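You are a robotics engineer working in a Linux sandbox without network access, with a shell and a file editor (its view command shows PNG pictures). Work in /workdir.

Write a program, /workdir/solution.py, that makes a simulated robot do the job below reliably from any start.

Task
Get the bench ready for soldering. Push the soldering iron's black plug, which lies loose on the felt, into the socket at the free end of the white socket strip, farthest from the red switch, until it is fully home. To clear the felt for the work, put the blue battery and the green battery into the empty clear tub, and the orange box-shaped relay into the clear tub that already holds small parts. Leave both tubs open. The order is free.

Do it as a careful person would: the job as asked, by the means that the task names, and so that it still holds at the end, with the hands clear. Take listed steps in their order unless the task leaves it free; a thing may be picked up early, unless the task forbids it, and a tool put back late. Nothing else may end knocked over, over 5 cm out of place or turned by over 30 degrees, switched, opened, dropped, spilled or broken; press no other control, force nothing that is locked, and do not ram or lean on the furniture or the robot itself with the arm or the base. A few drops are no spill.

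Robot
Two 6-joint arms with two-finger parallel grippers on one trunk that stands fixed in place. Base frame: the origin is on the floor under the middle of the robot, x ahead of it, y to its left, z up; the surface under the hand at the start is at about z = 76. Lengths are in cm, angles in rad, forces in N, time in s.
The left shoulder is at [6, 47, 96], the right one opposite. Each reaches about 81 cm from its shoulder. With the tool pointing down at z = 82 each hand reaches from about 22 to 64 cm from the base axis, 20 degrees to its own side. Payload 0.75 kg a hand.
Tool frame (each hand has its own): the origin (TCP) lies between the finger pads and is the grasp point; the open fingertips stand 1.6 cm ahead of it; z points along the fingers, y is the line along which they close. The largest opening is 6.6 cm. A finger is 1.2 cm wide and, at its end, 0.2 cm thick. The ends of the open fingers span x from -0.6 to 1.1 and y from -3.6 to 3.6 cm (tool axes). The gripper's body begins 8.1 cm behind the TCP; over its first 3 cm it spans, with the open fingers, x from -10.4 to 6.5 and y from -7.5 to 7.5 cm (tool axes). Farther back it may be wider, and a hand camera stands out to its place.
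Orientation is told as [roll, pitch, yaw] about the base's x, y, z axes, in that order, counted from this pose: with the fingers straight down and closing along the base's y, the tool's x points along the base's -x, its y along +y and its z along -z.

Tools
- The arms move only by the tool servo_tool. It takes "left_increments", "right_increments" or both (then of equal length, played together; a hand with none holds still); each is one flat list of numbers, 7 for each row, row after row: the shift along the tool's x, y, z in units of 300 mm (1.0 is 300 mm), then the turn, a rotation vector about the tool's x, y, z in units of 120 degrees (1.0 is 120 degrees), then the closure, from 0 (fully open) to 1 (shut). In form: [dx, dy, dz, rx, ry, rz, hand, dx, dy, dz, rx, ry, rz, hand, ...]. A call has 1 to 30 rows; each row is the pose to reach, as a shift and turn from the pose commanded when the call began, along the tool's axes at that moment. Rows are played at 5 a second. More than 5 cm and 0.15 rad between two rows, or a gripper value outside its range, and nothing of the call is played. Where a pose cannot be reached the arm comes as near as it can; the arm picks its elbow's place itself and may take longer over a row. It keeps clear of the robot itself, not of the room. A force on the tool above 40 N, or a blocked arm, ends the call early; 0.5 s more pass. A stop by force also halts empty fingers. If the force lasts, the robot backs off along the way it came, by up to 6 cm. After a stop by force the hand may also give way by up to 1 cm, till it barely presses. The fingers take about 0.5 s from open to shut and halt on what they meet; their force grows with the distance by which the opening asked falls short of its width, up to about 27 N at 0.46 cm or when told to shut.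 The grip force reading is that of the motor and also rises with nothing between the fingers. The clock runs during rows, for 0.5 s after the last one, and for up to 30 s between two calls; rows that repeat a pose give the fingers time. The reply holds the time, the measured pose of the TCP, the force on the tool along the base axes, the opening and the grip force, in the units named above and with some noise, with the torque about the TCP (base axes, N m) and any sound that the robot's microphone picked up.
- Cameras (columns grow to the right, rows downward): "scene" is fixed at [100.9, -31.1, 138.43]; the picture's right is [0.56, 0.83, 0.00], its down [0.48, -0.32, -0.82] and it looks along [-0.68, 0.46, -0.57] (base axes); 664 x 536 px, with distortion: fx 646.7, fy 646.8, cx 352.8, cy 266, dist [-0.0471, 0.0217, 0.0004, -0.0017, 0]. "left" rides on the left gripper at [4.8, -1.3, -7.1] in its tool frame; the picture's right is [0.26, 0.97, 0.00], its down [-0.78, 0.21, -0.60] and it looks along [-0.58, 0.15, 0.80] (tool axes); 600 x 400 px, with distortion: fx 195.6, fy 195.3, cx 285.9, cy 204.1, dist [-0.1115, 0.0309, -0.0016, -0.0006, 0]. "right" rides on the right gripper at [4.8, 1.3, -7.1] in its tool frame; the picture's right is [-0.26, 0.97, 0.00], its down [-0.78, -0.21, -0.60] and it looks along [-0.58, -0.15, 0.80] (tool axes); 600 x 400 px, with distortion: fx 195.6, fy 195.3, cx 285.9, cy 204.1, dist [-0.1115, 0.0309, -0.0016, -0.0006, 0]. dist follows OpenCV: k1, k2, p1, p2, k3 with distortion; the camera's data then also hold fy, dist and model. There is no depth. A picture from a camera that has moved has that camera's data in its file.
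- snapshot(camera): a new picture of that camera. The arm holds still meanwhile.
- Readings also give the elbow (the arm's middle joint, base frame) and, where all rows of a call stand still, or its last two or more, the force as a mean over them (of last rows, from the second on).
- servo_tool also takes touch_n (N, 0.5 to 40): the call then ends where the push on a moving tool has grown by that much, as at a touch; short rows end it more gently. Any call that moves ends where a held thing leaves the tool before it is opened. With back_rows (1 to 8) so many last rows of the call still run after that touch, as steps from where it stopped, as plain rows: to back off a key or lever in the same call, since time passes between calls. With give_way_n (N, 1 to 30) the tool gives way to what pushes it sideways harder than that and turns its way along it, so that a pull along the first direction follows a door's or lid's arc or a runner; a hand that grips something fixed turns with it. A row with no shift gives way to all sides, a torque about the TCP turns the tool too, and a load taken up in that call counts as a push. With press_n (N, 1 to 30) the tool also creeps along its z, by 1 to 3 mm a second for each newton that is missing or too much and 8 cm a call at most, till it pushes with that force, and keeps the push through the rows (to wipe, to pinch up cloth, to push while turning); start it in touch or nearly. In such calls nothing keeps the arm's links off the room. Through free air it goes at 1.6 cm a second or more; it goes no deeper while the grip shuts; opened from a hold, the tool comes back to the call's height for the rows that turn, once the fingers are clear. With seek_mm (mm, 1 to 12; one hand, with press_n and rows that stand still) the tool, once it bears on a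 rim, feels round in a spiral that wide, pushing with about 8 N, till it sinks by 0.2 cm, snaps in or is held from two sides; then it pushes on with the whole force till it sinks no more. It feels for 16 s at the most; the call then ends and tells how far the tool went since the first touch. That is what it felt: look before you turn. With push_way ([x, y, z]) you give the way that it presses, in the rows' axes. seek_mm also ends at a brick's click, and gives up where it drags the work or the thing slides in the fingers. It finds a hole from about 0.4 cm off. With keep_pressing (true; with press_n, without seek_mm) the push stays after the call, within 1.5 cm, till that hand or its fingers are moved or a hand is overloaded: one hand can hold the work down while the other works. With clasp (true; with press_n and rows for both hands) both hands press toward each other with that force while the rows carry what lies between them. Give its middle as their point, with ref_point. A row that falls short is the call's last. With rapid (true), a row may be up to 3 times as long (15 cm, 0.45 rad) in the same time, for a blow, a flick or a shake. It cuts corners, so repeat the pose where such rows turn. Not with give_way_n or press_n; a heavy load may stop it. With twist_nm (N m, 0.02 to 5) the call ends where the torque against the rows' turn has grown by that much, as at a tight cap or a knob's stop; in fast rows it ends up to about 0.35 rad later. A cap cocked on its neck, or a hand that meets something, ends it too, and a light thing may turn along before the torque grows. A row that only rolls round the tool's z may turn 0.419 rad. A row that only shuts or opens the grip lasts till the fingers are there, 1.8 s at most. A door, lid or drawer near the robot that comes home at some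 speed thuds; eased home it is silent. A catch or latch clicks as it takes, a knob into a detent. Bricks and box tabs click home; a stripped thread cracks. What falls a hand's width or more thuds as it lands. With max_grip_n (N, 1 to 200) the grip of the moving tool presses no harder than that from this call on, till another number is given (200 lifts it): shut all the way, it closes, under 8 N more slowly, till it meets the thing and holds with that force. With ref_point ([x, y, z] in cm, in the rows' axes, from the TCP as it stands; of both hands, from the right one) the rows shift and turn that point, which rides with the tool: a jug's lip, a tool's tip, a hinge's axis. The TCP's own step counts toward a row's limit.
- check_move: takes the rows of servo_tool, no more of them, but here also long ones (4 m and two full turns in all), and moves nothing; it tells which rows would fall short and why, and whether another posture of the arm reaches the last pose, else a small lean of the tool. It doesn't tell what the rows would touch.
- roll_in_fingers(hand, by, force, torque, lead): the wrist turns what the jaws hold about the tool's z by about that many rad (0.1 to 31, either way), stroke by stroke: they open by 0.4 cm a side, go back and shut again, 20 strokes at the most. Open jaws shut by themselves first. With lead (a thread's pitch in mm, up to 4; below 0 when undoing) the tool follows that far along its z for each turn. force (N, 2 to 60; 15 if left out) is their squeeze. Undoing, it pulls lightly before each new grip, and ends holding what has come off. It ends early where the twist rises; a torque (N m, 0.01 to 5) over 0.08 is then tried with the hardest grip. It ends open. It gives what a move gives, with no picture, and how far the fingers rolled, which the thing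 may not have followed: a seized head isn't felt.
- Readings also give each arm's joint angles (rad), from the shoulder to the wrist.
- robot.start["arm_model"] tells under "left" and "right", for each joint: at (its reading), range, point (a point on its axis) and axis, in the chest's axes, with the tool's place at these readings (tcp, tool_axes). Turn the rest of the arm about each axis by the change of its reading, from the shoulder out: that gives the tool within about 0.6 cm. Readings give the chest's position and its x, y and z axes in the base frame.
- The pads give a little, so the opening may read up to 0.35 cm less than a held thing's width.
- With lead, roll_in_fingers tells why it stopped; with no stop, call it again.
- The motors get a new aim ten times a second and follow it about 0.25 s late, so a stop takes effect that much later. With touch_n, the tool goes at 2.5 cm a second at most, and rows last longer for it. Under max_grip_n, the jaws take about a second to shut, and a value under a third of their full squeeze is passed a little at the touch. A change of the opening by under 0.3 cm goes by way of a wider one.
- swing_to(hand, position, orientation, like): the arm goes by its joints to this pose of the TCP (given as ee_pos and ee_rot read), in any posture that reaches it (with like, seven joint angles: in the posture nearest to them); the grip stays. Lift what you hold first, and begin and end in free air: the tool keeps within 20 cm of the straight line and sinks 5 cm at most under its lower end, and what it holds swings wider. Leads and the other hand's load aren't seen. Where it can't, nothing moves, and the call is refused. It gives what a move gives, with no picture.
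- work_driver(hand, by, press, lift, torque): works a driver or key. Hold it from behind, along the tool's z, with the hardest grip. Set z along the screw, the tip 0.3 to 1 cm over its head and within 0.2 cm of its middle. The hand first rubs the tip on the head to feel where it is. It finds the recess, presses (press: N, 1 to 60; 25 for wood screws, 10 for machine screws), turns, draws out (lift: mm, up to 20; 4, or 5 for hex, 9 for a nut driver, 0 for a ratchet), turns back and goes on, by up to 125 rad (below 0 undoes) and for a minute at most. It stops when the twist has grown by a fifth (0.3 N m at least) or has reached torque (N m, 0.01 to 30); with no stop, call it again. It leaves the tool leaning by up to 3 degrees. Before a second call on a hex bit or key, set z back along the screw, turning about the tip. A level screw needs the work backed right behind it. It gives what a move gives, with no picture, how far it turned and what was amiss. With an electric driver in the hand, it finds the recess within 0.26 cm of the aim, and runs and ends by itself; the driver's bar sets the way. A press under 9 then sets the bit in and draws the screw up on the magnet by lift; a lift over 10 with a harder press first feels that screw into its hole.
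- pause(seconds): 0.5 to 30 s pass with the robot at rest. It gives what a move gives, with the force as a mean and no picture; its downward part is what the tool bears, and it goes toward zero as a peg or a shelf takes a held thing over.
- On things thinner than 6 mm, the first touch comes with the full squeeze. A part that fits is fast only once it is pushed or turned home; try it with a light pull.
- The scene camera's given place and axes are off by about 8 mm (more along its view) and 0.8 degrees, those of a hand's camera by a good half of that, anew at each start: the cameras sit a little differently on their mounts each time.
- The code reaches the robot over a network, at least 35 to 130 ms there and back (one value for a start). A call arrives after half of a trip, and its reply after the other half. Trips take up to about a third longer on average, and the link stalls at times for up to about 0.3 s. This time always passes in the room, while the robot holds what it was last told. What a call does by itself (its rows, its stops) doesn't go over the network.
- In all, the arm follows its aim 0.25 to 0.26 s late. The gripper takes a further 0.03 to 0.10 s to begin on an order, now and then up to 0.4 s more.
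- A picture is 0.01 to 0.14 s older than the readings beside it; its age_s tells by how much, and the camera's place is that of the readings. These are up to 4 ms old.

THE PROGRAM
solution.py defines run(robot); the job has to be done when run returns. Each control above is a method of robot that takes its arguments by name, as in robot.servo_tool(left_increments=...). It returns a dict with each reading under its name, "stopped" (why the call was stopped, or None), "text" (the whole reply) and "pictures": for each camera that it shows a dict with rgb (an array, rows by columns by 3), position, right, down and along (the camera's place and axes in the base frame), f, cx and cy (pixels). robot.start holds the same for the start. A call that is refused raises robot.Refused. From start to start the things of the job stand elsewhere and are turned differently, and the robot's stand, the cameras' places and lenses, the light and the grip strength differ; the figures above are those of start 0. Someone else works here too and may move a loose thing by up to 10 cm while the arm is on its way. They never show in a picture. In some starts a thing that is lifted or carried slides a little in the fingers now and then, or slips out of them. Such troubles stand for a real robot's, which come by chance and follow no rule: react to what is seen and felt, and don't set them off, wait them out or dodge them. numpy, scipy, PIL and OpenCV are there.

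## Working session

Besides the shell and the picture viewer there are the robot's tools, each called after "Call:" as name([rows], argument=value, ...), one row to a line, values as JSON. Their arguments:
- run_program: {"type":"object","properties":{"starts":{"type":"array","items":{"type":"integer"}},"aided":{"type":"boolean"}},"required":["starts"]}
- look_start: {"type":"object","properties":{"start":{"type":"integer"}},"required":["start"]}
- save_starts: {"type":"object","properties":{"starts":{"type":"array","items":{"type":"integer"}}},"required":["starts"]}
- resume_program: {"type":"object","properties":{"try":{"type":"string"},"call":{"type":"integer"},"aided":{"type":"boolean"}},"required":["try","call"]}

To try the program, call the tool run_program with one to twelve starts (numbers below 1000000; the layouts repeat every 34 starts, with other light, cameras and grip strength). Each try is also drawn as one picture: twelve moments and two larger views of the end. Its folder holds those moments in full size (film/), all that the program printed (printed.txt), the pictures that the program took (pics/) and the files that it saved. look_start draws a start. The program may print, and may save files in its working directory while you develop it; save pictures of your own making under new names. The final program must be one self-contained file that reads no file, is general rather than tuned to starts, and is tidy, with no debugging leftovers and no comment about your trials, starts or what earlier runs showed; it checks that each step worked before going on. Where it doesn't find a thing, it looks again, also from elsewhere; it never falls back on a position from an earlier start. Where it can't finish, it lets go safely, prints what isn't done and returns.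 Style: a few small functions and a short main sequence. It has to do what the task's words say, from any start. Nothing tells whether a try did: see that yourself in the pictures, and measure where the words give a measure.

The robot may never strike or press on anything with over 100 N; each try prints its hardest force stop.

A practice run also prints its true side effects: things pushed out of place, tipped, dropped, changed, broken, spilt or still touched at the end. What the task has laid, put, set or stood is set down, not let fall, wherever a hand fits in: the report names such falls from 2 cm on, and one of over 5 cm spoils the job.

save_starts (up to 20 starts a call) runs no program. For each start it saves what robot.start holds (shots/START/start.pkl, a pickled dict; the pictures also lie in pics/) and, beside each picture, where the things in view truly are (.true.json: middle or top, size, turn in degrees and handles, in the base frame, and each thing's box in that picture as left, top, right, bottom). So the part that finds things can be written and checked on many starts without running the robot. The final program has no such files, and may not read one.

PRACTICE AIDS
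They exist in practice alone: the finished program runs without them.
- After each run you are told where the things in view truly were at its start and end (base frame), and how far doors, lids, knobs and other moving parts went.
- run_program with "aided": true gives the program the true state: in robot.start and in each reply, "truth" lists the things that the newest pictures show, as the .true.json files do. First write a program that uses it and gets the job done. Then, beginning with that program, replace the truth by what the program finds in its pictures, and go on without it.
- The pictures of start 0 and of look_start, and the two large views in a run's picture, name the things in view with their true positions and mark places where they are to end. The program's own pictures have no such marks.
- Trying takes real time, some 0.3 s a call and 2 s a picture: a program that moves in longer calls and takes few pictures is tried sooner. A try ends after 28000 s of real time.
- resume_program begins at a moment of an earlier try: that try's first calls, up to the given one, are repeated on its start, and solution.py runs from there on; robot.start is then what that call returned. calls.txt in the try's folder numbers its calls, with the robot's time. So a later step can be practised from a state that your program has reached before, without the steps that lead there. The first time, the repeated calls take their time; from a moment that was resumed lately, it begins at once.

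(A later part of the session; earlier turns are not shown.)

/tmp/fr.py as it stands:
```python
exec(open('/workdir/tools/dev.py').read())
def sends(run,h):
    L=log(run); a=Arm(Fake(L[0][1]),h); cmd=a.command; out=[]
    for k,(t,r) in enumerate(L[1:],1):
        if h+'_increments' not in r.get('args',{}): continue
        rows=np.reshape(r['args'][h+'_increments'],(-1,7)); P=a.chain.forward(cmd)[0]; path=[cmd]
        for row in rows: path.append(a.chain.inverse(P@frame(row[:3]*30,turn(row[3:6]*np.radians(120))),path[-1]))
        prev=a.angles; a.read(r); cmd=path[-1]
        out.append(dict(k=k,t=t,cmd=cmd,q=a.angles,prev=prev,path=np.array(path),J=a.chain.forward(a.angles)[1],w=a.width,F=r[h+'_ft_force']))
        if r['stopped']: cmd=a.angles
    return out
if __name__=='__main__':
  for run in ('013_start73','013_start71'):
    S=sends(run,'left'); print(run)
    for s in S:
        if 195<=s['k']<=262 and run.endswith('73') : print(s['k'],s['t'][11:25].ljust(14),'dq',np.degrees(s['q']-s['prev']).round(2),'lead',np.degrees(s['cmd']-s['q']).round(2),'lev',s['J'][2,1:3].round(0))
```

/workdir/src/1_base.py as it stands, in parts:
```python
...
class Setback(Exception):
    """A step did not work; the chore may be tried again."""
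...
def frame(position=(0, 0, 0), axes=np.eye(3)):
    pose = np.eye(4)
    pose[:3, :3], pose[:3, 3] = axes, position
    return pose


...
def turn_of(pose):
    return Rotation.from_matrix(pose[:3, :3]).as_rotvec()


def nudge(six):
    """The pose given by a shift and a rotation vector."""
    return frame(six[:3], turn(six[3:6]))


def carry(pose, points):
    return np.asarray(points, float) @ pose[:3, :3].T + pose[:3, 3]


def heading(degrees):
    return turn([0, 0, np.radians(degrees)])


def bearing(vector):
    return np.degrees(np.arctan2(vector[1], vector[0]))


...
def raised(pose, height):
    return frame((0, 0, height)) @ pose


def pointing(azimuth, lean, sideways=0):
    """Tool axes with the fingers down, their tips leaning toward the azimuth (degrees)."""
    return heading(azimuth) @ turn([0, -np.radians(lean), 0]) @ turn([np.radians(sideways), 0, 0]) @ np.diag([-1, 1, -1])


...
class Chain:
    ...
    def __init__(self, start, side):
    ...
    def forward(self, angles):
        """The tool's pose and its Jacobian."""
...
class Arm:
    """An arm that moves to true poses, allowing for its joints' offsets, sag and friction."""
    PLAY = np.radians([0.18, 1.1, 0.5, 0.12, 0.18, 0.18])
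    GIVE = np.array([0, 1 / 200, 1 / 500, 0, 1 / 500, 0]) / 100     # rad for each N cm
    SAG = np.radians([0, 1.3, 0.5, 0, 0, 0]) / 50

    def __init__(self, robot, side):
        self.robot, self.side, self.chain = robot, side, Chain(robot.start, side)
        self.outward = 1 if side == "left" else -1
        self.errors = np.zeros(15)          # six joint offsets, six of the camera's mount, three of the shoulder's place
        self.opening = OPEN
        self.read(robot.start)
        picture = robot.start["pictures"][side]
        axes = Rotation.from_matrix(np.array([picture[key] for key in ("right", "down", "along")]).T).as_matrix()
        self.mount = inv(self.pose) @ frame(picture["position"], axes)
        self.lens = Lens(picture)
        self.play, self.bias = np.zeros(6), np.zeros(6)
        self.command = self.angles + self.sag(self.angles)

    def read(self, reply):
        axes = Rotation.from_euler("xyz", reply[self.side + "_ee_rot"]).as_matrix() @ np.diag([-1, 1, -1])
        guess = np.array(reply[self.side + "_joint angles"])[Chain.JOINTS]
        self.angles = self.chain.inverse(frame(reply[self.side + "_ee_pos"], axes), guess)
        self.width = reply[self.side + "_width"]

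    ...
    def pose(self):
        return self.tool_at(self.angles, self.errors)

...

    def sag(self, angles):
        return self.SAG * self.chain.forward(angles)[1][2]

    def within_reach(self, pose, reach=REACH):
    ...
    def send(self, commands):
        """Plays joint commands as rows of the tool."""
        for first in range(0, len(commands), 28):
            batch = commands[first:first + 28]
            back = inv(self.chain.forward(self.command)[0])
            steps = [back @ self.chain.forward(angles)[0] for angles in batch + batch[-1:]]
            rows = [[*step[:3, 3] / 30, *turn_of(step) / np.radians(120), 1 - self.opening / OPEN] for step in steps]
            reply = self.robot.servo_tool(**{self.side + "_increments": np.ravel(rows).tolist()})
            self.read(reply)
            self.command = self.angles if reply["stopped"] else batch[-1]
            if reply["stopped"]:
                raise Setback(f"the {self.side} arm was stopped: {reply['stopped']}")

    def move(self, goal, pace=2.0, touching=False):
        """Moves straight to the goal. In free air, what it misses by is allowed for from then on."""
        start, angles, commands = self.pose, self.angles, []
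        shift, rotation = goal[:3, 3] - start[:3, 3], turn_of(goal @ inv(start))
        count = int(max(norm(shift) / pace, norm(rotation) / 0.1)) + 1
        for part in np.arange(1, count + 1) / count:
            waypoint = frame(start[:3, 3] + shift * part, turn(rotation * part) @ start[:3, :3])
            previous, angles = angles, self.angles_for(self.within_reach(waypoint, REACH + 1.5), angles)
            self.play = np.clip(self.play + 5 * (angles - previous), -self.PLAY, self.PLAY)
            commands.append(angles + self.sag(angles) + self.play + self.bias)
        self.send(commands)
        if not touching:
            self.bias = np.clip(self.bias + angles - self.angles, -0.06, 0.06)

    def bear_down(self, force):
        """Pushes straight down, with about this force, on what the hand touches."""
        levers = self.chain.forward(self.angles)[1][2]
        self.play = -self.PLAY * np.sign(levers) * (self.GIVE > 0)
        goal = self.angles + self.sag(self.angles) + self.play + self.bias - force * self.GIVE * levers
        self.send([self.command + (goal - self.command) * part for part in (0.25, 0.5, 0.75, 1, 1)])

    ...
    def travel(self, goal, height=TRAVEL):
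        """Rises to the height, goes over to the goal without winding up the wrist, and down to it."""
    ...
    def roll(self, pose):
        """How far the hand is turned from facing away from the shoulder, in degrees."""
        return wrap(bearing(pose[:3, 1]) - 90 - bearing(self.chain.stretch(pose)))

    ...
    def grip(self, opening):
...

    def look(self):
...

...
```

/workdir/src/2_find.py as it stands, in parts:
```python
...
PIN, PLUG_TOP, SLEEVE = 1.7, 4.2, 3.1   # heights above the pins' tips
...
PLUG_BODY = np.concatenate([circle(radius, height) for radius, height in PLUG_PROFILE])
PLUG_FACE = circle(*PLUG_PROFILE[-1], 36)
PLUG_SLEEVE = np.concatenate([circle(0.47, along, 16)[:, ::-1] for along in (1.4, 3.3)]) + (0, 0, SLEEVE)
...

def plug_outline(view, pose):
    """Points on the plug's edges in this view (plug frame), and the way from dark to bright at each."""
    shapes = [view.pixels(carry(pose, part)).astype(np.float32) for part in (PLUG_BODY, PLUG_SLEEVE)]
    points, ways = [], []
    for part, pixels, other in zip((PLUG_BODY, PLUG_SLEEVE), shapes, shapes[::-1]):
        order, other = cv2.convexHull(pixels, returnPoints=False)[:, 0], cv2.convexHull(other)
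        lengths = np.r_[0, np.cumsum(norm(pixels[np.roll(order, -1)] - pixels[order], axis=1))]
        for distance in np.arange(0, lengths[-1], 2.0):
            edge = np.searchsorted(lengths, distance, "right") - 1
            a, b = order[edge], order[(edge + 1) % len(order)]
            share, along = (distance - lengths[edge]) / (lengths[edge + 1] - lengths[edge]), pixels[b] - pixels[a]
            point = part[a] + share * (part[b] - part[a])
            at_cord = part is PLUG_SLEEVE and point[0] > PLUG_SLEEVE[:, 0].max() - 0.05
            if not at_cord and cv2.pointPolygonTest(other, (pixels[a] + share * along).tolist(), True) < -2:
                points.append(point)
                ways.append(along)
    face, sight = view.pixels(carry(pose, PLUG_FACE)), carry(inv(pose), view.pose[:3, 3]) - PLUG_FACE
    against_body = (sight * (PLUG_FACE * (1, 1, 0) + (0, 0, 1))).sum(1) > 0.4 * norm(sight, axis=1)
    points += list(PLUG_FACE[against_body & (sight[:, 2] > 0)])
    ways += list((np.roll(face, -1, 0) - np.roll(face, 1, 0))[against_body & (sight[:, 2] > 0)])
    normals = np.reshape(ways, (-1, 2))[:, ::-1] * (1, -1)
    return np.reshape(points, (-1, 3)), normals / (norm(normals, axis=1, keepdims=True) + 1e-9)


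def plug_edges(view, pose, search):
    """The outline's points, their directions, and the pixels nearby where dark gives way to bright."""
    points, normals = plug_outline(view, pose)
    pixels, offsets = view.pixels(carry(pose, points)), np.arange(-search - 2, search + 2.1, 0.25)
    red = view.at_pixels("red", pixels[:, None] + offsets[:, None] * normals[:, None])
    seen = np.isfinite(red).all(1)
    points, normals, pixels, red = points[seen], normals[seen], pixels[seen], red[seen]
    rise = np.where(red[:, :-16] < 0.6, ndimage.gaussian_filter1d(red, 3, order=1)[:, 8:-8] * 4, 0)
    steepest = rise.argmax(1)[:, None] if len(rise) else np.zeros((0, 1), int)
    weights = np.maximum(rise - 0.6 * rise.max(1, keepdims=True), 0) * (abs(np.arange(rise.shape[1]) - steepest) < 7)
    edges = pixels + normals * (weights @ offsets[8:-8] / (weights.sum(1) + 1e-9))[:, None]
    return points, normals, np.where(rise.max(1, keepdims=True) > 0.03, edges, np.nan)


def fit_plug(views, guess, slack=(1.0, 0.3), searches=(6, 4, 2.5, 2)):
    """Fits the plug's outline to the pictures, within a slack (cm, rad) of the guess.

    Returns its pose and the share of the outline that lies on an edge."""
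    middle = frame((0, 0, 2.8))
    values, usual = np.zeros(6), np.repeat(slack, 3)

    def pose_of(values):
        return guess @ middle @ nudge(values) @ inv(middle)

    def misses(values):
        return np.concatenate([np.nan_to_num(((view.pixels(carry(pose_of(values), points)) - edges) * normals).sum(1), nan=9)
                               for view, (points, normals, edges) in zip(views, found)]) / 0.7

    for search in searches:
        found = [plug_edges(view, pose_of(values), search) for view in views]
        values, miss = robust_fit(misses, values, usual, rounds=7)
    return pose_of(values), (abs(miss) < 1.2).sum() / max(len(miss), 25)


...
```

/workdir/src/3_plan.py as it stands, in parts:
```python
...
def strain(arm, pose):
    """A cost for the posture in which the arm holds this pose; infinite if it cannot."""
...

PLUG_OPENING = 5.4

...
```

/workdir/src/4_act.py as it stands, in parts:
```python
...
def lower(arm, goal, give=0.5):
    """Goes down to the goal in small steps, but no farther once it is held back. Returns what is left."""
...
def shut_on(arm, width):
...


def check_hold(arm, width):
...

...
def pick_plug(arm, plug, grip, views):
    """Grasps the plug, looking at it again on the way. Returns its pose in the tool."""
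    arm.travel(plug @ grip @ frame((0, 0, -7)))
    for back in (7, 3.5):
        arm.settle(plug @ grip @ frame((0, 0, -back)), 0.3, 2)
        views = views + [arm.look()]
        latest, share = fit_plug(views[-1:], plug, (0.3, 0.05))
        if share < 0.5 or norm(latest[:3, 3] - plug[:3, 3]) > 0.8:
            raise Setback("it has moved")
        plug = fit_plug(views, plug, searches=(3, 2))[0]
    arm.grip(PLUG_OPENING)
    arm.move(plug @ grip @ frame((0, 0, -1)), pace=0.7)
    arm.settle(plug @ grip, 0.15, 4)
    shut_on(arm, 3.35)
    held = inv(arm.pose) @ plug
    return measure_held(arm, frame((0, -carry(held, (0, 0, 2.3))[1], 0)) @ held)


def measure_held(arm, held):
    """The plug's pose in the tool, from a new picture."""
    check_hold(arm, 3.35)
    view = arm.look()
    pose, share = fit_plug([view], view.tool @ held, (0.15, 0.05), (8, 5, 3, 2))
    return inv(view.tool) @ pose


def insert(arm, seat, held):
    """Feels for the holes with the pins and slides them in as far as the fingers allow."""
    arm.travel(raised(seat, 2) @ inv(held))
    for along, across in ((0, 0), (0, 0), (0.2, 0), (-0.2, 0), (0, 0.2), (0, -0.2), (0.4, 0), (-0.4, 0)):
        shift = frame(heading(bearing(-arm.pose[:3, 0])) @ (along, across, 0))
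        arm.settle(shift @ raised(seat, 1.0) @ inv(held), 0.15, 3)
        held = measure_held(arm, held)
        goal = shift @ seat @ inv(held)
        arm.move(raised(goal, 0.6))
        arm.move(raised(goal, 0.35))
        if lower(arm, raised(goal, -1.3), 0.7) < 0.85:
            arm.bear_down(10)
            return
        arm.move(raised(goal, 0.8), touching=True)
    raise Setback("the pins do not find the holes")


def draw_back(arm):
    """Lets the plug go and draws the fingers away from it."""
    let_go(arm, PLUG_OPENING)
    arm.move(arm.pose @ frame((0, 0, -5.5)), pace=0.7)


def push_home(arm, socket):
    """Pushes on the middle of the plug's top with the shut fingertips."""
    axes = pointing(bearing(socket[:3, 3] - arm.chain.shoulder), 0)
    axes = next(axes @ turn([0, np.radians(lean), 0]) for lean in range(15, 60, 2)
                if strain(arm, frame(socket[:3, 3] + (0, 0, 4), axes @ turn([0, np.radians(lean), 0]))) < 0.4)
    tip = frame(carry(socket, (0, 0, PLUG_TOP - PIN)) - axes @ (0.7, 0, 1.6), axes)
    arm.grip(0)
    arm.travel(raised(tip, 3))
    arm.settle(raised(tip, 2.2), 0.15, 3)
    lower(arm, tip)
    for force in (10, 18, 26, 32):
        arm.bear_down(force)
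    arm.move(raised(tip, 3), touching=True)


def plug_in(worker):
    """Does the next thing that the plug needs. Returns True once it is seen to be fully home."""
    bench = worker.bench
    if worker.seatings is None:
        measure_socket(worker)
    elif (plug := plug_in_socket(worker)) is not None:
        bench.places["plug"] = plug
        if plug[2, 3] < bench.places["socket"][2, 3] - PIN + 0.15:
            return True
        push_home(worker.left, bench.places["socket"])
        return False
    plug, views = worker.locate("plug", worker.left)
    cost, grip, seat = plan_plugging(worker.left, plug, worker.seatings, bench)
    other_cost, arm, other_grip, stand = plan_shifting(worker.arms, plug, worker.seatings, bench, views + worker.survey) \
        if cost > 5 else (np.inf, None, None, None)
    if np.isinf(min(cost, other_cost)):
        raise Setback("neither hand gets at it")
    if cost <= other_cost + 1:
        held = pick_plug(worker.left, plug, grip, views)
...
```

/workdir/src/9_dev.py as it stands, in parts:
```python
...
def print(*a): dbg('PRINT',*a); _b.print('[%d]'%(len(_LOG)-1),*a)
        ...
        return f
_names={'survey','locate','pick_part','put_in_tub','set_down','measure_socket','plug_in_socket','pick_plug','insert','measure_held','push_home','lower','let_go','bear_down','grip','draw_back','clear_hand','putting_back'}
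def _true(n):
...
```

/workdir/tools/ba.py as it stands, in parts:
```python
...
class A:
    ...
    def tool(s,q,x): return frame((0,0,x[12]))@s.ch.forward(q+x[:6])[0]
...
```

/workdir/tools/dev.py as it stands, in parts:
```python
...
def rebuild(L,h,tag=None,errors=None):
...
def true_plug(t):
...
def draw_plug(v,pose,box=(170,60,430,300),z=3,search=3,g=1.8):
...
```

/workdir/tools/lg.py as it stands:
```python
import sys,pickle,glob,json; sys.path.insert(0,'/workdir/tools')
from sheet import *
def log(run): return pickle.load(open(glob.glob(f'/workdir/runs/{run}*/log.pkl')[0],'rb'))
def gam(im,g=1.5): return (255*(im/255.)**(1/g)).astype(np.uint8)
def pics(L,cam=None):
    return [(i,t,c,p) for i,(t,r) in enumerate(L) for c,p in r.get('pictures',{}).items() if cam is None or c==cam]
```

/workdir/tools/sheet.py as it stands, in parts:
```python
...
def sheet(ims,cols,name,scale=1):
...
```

View /workdir/view/a.png

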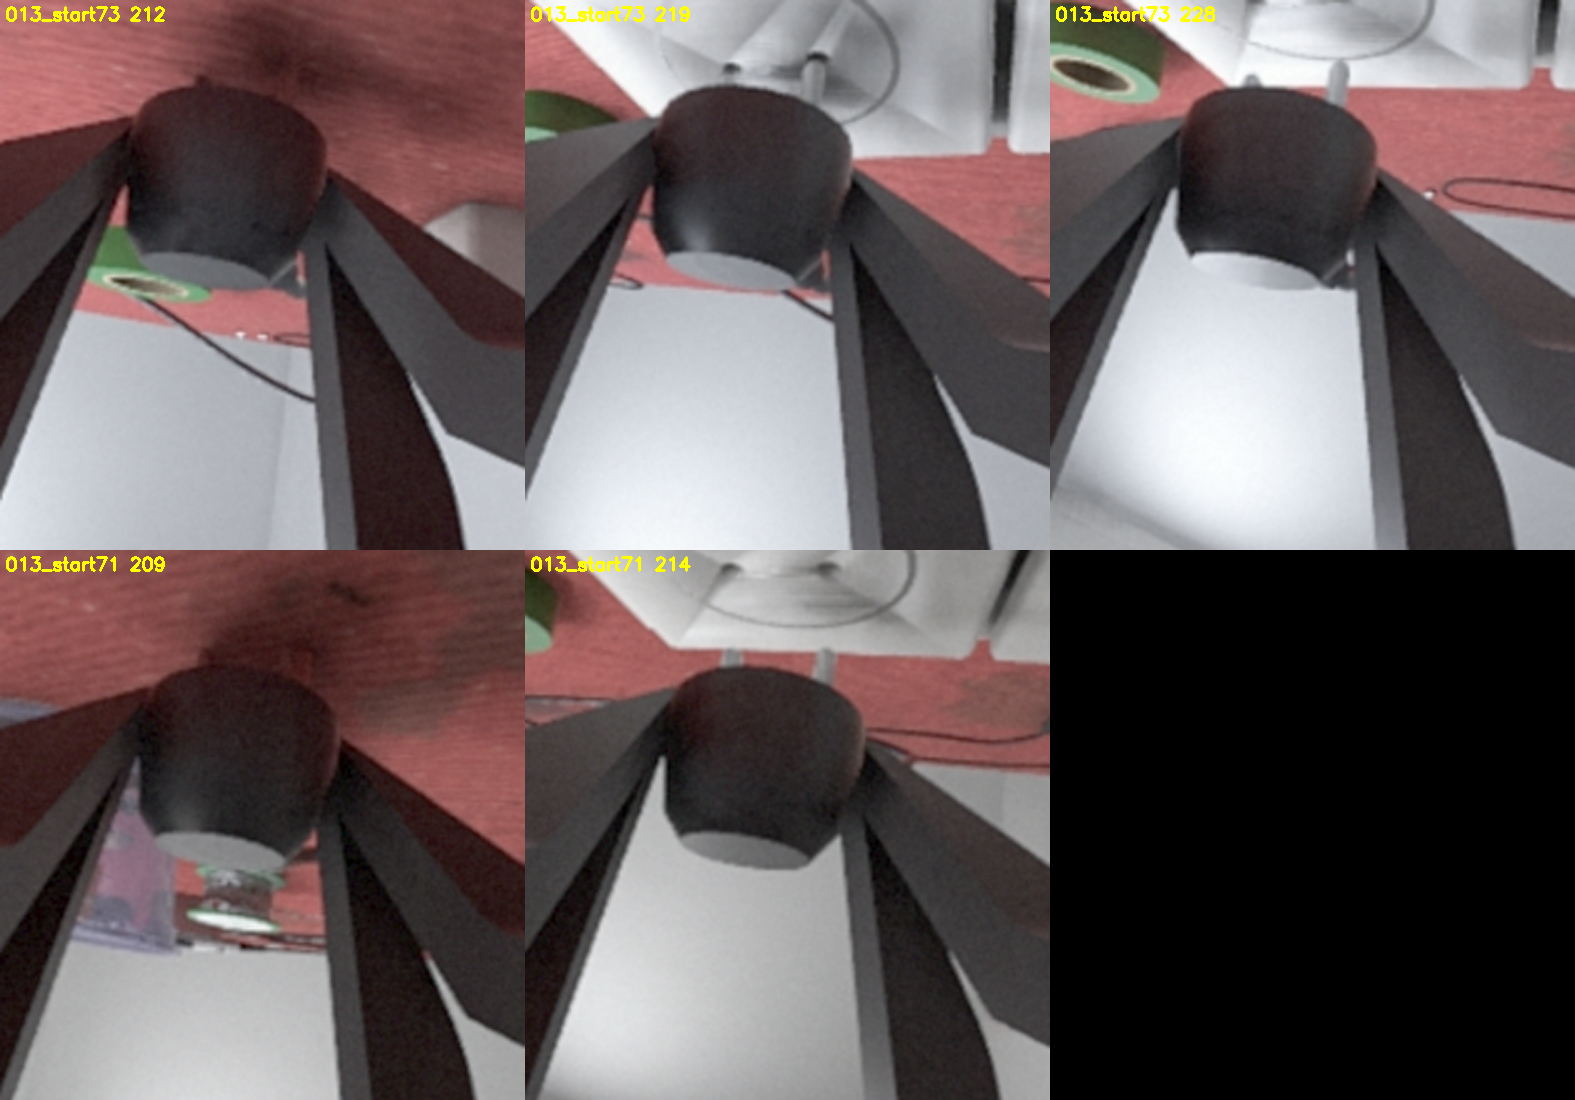

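```bash
cd /workdir && python - <<'E'
import re
p='src/2_find.py'; s=open(p).read()
old=s[s.index("def plug_outline"):s.index("def plug_edges")]
new='''def plug_outline(view, pose):
    """Points on the plug's edges in this view (plug frame), and the way from dark to bright at each."""
    shapes = [view.pixels(carry(pose, part)).astype(np.float32) for part in (PLUG_BODY, PLUG_SLEEVE)]
    face, sight = view.pixels(carry(pose, PLUG_FACE)), carry(inv(pose), view.pose[:3, 3]) - PLUG_FACE
    sight /= norm(sight, axis=1, keepdims=True)
    face_shines = 0 < sight[:, 2].mean() < 0.55
    against_body = ((sight * (PLUG_FACE * (1, 1, 0) + (0, 0, 1))).sum(1) > 0.4) & (sight[:, 2] > 0)
    points, ways = list(PLUG_FACE[against_body]), list((np.roll(face, -1, 0) - np.roll(face, 1, 0))[against_body])
    for part, pixels, other in zip((PLUG_BODY, PLUG_SLEEVE), shapes, shapes[::-1]):
        order, other = cv2.convexHull(pixels, returnPoints=False)[:, 0], cv2.convexHull(other)
        lengths = np.r_[0, np.cumsum(norm(pixels[np.roll(order, -1)] - pixels[order], axis=1))]
        for distance in np.arange(0, lengths[-1], 2.0):
            edge = np.searchsorted(lengths, distance, "right") - 1
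            a, b = order[edge], order[(edge + 1) % len(order)]
            share, along = (distance - lengths[edge]) / (lengths[edge + 1] - lengths[edge]), pixels[b] - pixels[a]
            point = part[a] + share * (part[b] - part[a])
            no_edge = point[0] > PLUG_SLEEVE[:, 0].max() - 0.05 or face_shines and point[2] > PLUG_FACE[0, 2] - 0.05
            if not no_edge and cv2.pointPolygonTest(other, (pixels[a] + share * along).tolist(), True) < -2:
                points.append(point)
                ways.append(along)
    normals = np.reshape(ways, (-1, 2))[:, ::-1] * (1, -1)
    return np.reshape(points, (-1, 3)), normals / (norm(normals, axis=1, keepdims=True) + 1e-9)


'''
open(p,'w').write(s.replace(old,new))
E
cat > /tmp/h2.py <<'E'
exec(open('/workdir/tools/dev.py').read())
ims=[]; rng=np.random.default_rng(0)
def desc(d): return 'tip %s rot %s'%(d[:3,3],np.degrees(turn_of(d)).round(1))
for run,grips in (('013_start73',{212:(144,36)}),('013_start71',{209:None})):
    L=log(run); a,V=rebuild(L,'left','measure_held',L[0][1]['errors_left']); held=None
    _,W=rebuild(L,'left',None,L[0][1]['errors_left'])
    for v in V:
        t=[t for t in v.truth if 'iron plug' in t['name']][0]
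        if 'insert' not in L[v.k][0]:
            before=[w for w in W if w.k<v.k][-4:]; tt=[t for t in before[-1].truth if 'iron plug' in t['name']][0]
            plug=fit_plug(before,true_plug(tt))[0]; held=inv(v.tool)@plug; held=frame((0, -carry(held, (0, 0, 2.3))[1], 0)) @ held
        P=v.tool@held
        for slack,se in (((0.15,0.05),(3,2)),((0.3,0.1),(8,5,3,2))):
            p,sh=fit_plug([v],P,slack,se); print(run,v.k,se,desc(inv(P)@p),'share %.2f'%sh,'tilt %.1f true %s'%(np.degrees(np.arccos(p[2,2])),t['tilt']))
        ims.append(lab(draw_plug(v,p,box=(190,110,400,330),z=2,g=1.5),'%s %d'%(run,v.k)))
sheet(ims[:3]+ims[9:11]+ims[-3:],4,'/workdir/view/a.png',1)
E
python /tmp/h2.py
```

```text
013_start73 212 (3, 2) tip [ 0.02  0.08 -0.04] rot [ 1.8  0.9 -0.1] share 0.95 tilt 2.4 true 2
013_start73 212 (8, 5, 3, 2) tip [ 0.01  0.08 -0.05] rot [ 2.   1.2 -0.6] share 0.95 tilt 2.6 true 2
013_start73 219 (3, 2) tip [ 0.02  0.06 -0.  ] rot [ 1.2 -0.1  0. ] share 1.00 tilt 0.9 true 0
013_start73 219 (8, 5, 3, 2) tip [ 0.03  0.07 -0.  ] rot [ 1.3 -0.2  0.4] share 1.00 tilt 0.8 true 0
013_start73 228 (3, 2) tip [0.04 0.07 0.01] rot [ 1.3 -0.4  0.1] share 1.00 tilt 12.3 true 13
013_start73 228 (8, 5, 3, 2) tip [0.03 0.06 0.  ] rot [ 1.3 -0.1 -0.4] share 0.98 tilt 12.1 true 13
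013_start73 241 (3, 2) tip [0.02 0.07 0.01] rot [1.6 0.3 0.3] share 1.00 tilt 12.6 true 13
013_start73 241 (8, 5, 3, 2) tip [0.02 0.07 0.  ] rot [1.7 0.4 0.4] share 1.00 tilt 12.5 true 13
013_start73 252 (3, 2) tip [0.   0.07 0.01] rot [ 1.7  0.6 -0.1] share 1.00 tilt 12.0 true 12
013_start73 252 (8, 5, 3, 2) tip [0.01 0.08 0.01] rot [1.9 0.6 0.2] share 0.98 tilt 11.9 true 12
013_start73 262 (3, 2) tip [-0.01  0.07  0.  ] rot [2.  1.1 0.2] share 1.00 tilt 11.5 true 12
013_start73 262 (8, 5, 3, 2) tip [-0.01  0.08  0.  ] rot [2.1 1.2 0.9] share 1.00 tilt 11.4 true 12
013_start73 273 (3, 2) tip [-0.02  0.09 -0.  ] rot [ 2.5  1.8 -0.1] share 1.00 tilt 10.9 true 12
013_start73 273 (8, 5, 3, 2) tip [-0.03  0.09 -0.01] rot [ 2.7  2.2 -0.6] share 1.00 tilt 10.6 true 12
013_start73 283 (3, 2) tip [-0.03  0.09 -0.  ] rot [2.7 2.2 0.1] share 1.00 tilt 10.1 true 11
013_start73 283 (8, 5, 3, 2) tip [-0.03  0.1  -0.01] rot [3.  2.4 0.2] share 1.00 tilt 9.7 true 11
013_start73 294 (3, 2) tip [-0.03  0.09 -0.  ] rot [ 2.9  2.4 -0.2] share 1.00 tilt 9.9 true 10
013_start73 294 (8, 5, 3, 2) tip [-0.04  0.1  -0.01] rot [ 3.1  2.7 -2.1] share 1.00 tilt 9.6 true 10
013_start73 336 (3, 2) tip [-0.05  0.12 -0.02] rot [ 2.1  1.2 -0.1] share 0.92 tilt 2.5 true 2
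013_start73 336 (8, 5, 3, 2) tip [-0.05  0.13 -0.03] rot [2.3 1.4 0.9] share 0.90 tilt 2.8 true 2
013_start73 343 (3, 2) tip [-0.02  0.08  0.03] rot [ 1.1 -0.3 -0.1] share 0.98 tilt 0.3 true 1
013_start73 343 (8, 5, 3, 2) tip [-0.02  0.08  0.03] rot [ 1.1 -0.4 -0.2] share 0.98 tilt 0.3 true 1
013_start73 356 (3, 2) tip [-0.03  0.09  0.02] rot [ 1.4 -0.2  0. ] share 1.00 tilt 12.7 true 13
013_start73 356 (8, 5, 3, 2) tip [-0.03  0.1   0.02] rot [ 1.5 -0.2  0.2] share 1.00 tilt 12.7 true 13
013_start73 367 (3, 2) tip [-0.02  0.09  0.02] rot [ 1.5 -0.   0.3] share 1.00 tilt 13.2 true 14
013_start73 367 (8, 5, 3, 2) tip [-0.02  0.09  0.01] rot [1.6 0.1 0.2] share 0.98 tilt 13.1 true 14
013_start73 379 (3, 2) tip [-0.03  0.1   0.01] rot [ 1.9  0.5 -0.1] share 0.98 tilt 12.9 true 14
013_start73 379 (8, 5, 3, 2) tip [-0.03  0.1   0.  ] rot [ 1.9  0.5 -0.4] share 0.98 tilt 12.8 true 14
013_start71 209 (3, 2) tip [ 0.17 -0.02  0.09] rot [ 0.3 -1.2  0.4] share 0.92 tilt 1.1 true 1
013_start71 209 (8, 5, 3, 2) tip [ 0.17 -0.02  0.08] rot [ 0.4 -0.8  1.3] share 0.92 tilt 1.5 true 1
013_start71 214 (3, 2) tip [ 0.18 -0.01  0.08] rot [ 0.6 -0.8 -0.1] share 1.00 tilt 14.7 true 15
013_start71 214 (8, 5, 3, 2) tip [ 0.18 -0.01  0.08] rot [ 0.6 -0.8  0.8] share 1.00 tilt 14.6 true 15
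```

View /workdir/view/a.png

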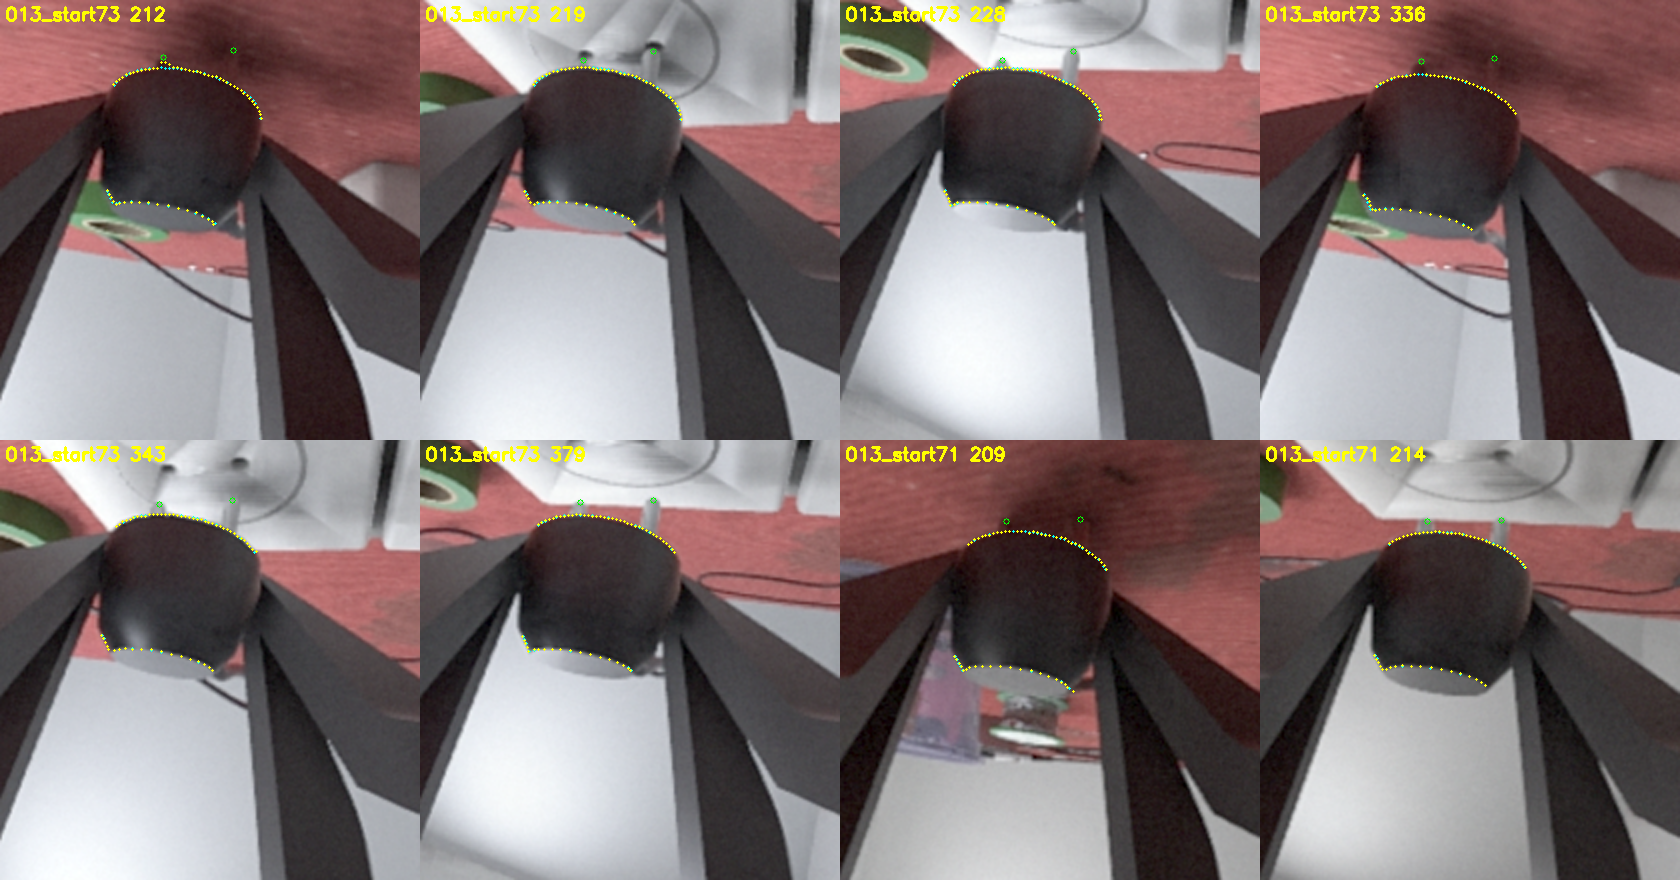

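```bash
cd /workdir && cat > /tmp/h3.py <<'E'
exec(open('/workdir/tools/dev.py').read())
rng=np.random.default_rng(0)
for run in ('013_start73','013_start71'):
    L=log(run); a,V=rebuild(L,'left','measure_held',L[0][1]['errors_left']); held=None
    _,W=rebuild(L,'left',None,L[0][1]['errors_left'])
    for v in V[:3]:
        if 'insert' not in L[v.k][0]:
            before=[w for w in W if w.k<v.k][-4:]; tt=[t for t in before[-1].truth if 'iron plug' in t['name']][0]
            plug=fit_plug(before,true_plug(tt))[0]; held=inv(v.tool)@plug; held=frame((0, -carry(held, (0, 0, 2.3))[1], 0)) @ held
        P=fit_plug([v],v.tool@held,(.15,.05),(3,2))[0]; H=inv(v.tool)@P; out=[]
        for _ in range(10):
            d=np.array([rng.uniform(-.6,.6),0,rng.uniform(-.6,.6),0,np.radians(rng.uniform(-20,20)),0]); g=nudge(d)@H
            t0=time.time()
            for n,(x,z,pv) in enumerate(itertools.product((0,-.4,.4),(0,-.4,.4),(0,-.25,.25))):
                p,sh=fit_plug([v],v.tool@nudge([x,0,z,0,pv,0])@g,(0.4,0.12),(8,5,3,2))
                if sh>0.85: break
            e=inv(P)@p; out.append('%d:%.2f/%.2f/%.0f'%(n,sh,norm(e[:3,3]),np.degrees(norm(turn_of(e)))))
        print(run,v.k,' '.join(out),round(time.time()-t0,2))
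E
python /tmp/h3.py
```

```text
013_start73 212 0:0.94/0.01/4 6:0.92/0.02/1 0:0.95/0.01/2 9:0.95/0.01/1 0:0.94/0.03/1 0:0.94/0.01/1 0:0.90/0.00/1 0:0.95/0.02/1 0:0.95/0.04/3 2:0.94/0.03/1 0.09
013_start73 219 0:1.00/0.02/1 0:1.00/0.01/4 0:1.00/0.01/2 0:1.00/0.01/1 0:1.00/0.01/0 0:1.00/0.01/4 0:1.00/0.01/2 0:1.00/0.01/0 0:1.00/0.01/0 0:1.00/0.03/1 0.03
013_start73 228 0:1.00/0.01/1 0:0.98/0.02/1 0:0.97/0.01/0 0:1.00/0.04/5 0:0.97/0.01/0 0:0.98/0.03/1 0:0.98/0.01/3 0:0.98/0.01/0 0:0.98/0.01/1 0:1.00/0.02/2 0.03
013_start71 209 11:0.92/0.02/1 0:0.95/0.18/4 0:0.95/0.02/5 0:0.92/0.02/1 3:0.92/0.02/3 0:0.92/0.02/1 0:0.92/0.01/0 0:0.93/0.02/1 0:0.90/0.02/1 0:0.93/0.01/2 0.03
013_start71 214 1:1.00/0.01/1 0:1.00/0.01/1 0:0.98/0.01/0 0:1.00/0.01/0 0:0.98/0.01/0 0:1.00/0.01/0 0:1.00/0.01/7 0:1.00/0.00/0 0:0.98/0.01/1 0:1.00/0.01/1 0.03
```

```bash
cd /workdir && python - <<'E'
p='src/1_base.py'; s=open(p).read()
old=s[s.index("    PLAY = np.radians"):s.index("    def __init__(self, robot, side):")]
new='''    # How far a command has to lead each joint, turning backward and forward, and how much more for each cm of lever.
    LEADS = np.radians([[-0.16, -0.42, -0.6, -0.12, -0.19, -0.18], [0.16, 0.19, 0.12, 0.12, 0.23, 0.18]])
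    SAG = np.radians([[0, 0.045, 0, 0, 0.015, 0], [0, 0.012, 0, 0, 0.025, 0]])
    GIVE = np.array([0, 1 / 200, 1 / 500, 0, 1 / 500, 0]) / 100     # rad for each N cm

'''
s=s.replace(old,new)
s=s.replace('''        self.play, self.bias = np.zeros(6), np.zeros(6)
        self.command = self.angles + self.sag(self.angles)
''','''        self.ways, self.bias = np.ones(6, int), np.zeros((2, 6))    # each joint's last direction; leads learnt
        self.command = self.angles + self.lead(self.angles)
''')
s=s.replace('''    def sag(self, angles):
        return self.SAG * self.chain.forward(angles)[1][2]
''','''    def lead(self, angles):
        return self.ways.choose(self.LEADS + self.SAG * self.chain.forward(angles)[1][2] + self.bias)
''')
s=s.replace('''        """Plays joint commands as rows of the tool."""
        for first in range(0, len(commands), 28):
            batch = commands[first:first + 28]
''','''        """Plays joint commands as rows of the tool."""
        path = [self.command]
        for angles in commands:
            step = inv(self.chain.forward(path[-1])[0]) @ self.chain.forward(angles)[0]
            path += list(np.linspace(path[-1], angles, int(max(norm(step[:3, 3]) / 4, norm(turn_of(step)) / 0.12)) + 2)[1:])
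        for first in range(1, len(path), 28):
            batch = path[first:first + 28]
''')
old=s[s.index("            self.play = np.clip(self.play + 5"):s.index("        self.send([self.command + (goal")]
new='''            self.ways = np.where(abs(angles - previous) > 0.0005, angles > previous, self.ways)
            commands.append(angles + self.lead(angles))
        self.send(commands)
        if not touching:
            self.bias[self.ways, range(6)] += 0.6 * np.clip(angles - self.angles, -0.01, 0.01)
            self.bias = np.clip(self.bias, -0.02, 0.02)

    def bear_down(self, force):
        """Pushes straight down, with about this force, on what the hand touches."""
        levers = self.chain.forward(self.angles)[1][2]
        self.ways = np.where(self.GIVE > 0, levers < 0, self.ways)
        goal = self.angles + self.lead(self.angles) - force * self.GIVE * levers
'''
s=s.replace(old,new)
open(p,'w').write(s)

p='src/2_find.py'; s=open(p).read()
s=s.replace('''def fit_plug(views, guess, slack=(1.0, 0.3), searches=(6, 4, 2.5, 2)):
    """Fits the plug's outline to the pictures, within a slack (cm, rad) of the guess.
''','''def fit_plug(views, guess, slack=(1.0, 0.3, 0.3), searches=(6, 4, 2.5, 2)):
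    """Fits the plug's outline to the pictures, within a slack (shift, tilt, twist) of the guess.
''').replace("np.repeat(slack, 3)","np.repeat(slack, (3, 2, 1))")
open(p,'w').write(s)

p='src/4_act.py'; s=open(p).read()
s=s.replace("plug, (0.3, 0.05))","plug, (0.3, 0.05, 0.05))")
old=s[s.index("def measure_held"):s.index("def draw_back")]
new='''def measure_held(arm, held):
    """The plug's pose in the tool, from a new picture: it may have slid or swung between the pads."""
    check_hold(arm, PLUG_WIDTH)
    view, best, most = arm.look(), None, 0.6
    for x, z, swing in itertools.product((0, -0.5, 0.5), (0, -0.5, 0.5), (0, -0.25, 0.25)):
        pose, share = fit_plug([view], view.tool @ nudge([x, 0, z, 0, swing, 0]) @ held, (0.4, 0.12, 0.01), (8, 5, 3, 2))
        if share > most:
            best, most = pose, share
        if most > 0.85:
            break
    if best is None:
        raise Setback("it does not sit in the fingers as it should")
    return inv(view.tool) @ best


def hover(arm, goal):
    """Comes down step by step to just above the goal, until the hand is exactly over it."""
    for height in (1.0, 0.7, 0.5, 0.4, 0.35, 0.3, 0.3, 0.3):
        arm.move(raised(goal, height))
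        if height < 0.5 and norm((arm.pose - goal)[:2, 3]) < 0.08:
            break


def insert(arm, seat, held):
    """Feels for the holes with the pins and slides them in as far as the fingers allow."""
    arm.travel(raised(seat, 2) @ inv(held))
    for along, across in ((0, 0), (0, 0), (0.2, 0), (-0.2, 0), (0, 0.2), (0, -0.2), (0.4, 0), (-0.4, 0)):
        shift = frame(heading(bearing(-arm.pose[:3, 0])) @ (along, across, 0))
        arm.move(shift @ raised(seat, 1.4) @ inv(held))
        held = measure_held(arm, held)
        goal = shift @ seat @ inv(held)
        hover(arm, goal)
        if lower(arm, raised(goal, -1.3), 0.7) < 0.85:
            arm.bear_down(10)
            return
        arm.move(raised(goal, 0.8), touching=True)
    raise Setback("the pins do not find the holes")


'''
s=s.replace(old,new)
s=s.replace("shut_on(arm, 3.35)","shut_on(arm, PLUG_WIDTH)")
old=s[s.index("    axes = pointing(bearing(socket[:3, 3] - arm.chain.shoulder), 0)"):s.index("    for force in (10, 18")]
new='''    top = carry(socket, (0, 0, PLUG_TOP - PIN))
    ways = [pointing(bearing(top - arm.chain.shoulder), lean) for lean in range(20, 60, 3)]
    tip = min((frame(top - axes @ (0.7, 0, 1.6), axes) for axes in ways), key=lambda tip: strain(arm, tip) - tip[2, 0])
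    arm.grip(0)
    arm.travel(raised(tip, 3))
    hover(arm, raised(tip, depth))
    lower(arm, tip)
'''
s=s.replace(old,new).replace("def push_home(arm, socket):","def push_home(arm, socket, depth):")
s=s.replace('''        if plug[2, 3] < bench.places["socket"][2, 3] - PIN + 0.15:
            return True
        push_home(worker.left, bench.places["socket"])
''','''        gap = plug[2, 3] + PIN - bench.places["socket"][2, 3]
        if gap < 0.15:
            return True
        push_home(worker.left, bench.places["socket"], gap)
''').replace("socket, depth):","socket, gap):").replace("raised(tip, depth)","raised(tip, gap)")
open(p,'w').write(s)
p='src/3_plan.py'; s=open(p).read()
s=s.replace("PLUG_OPENING = 5.4","PLUG_WIDTH, PLUG_OPENING = 3.35, 5.4")
open(p,'w').write(s)
E
sed -i "s/'push_home','lower'/'push_home','hover','lower'/" src/9_dev.py; ./mk.sh
```

```text
1315 solution.py
```

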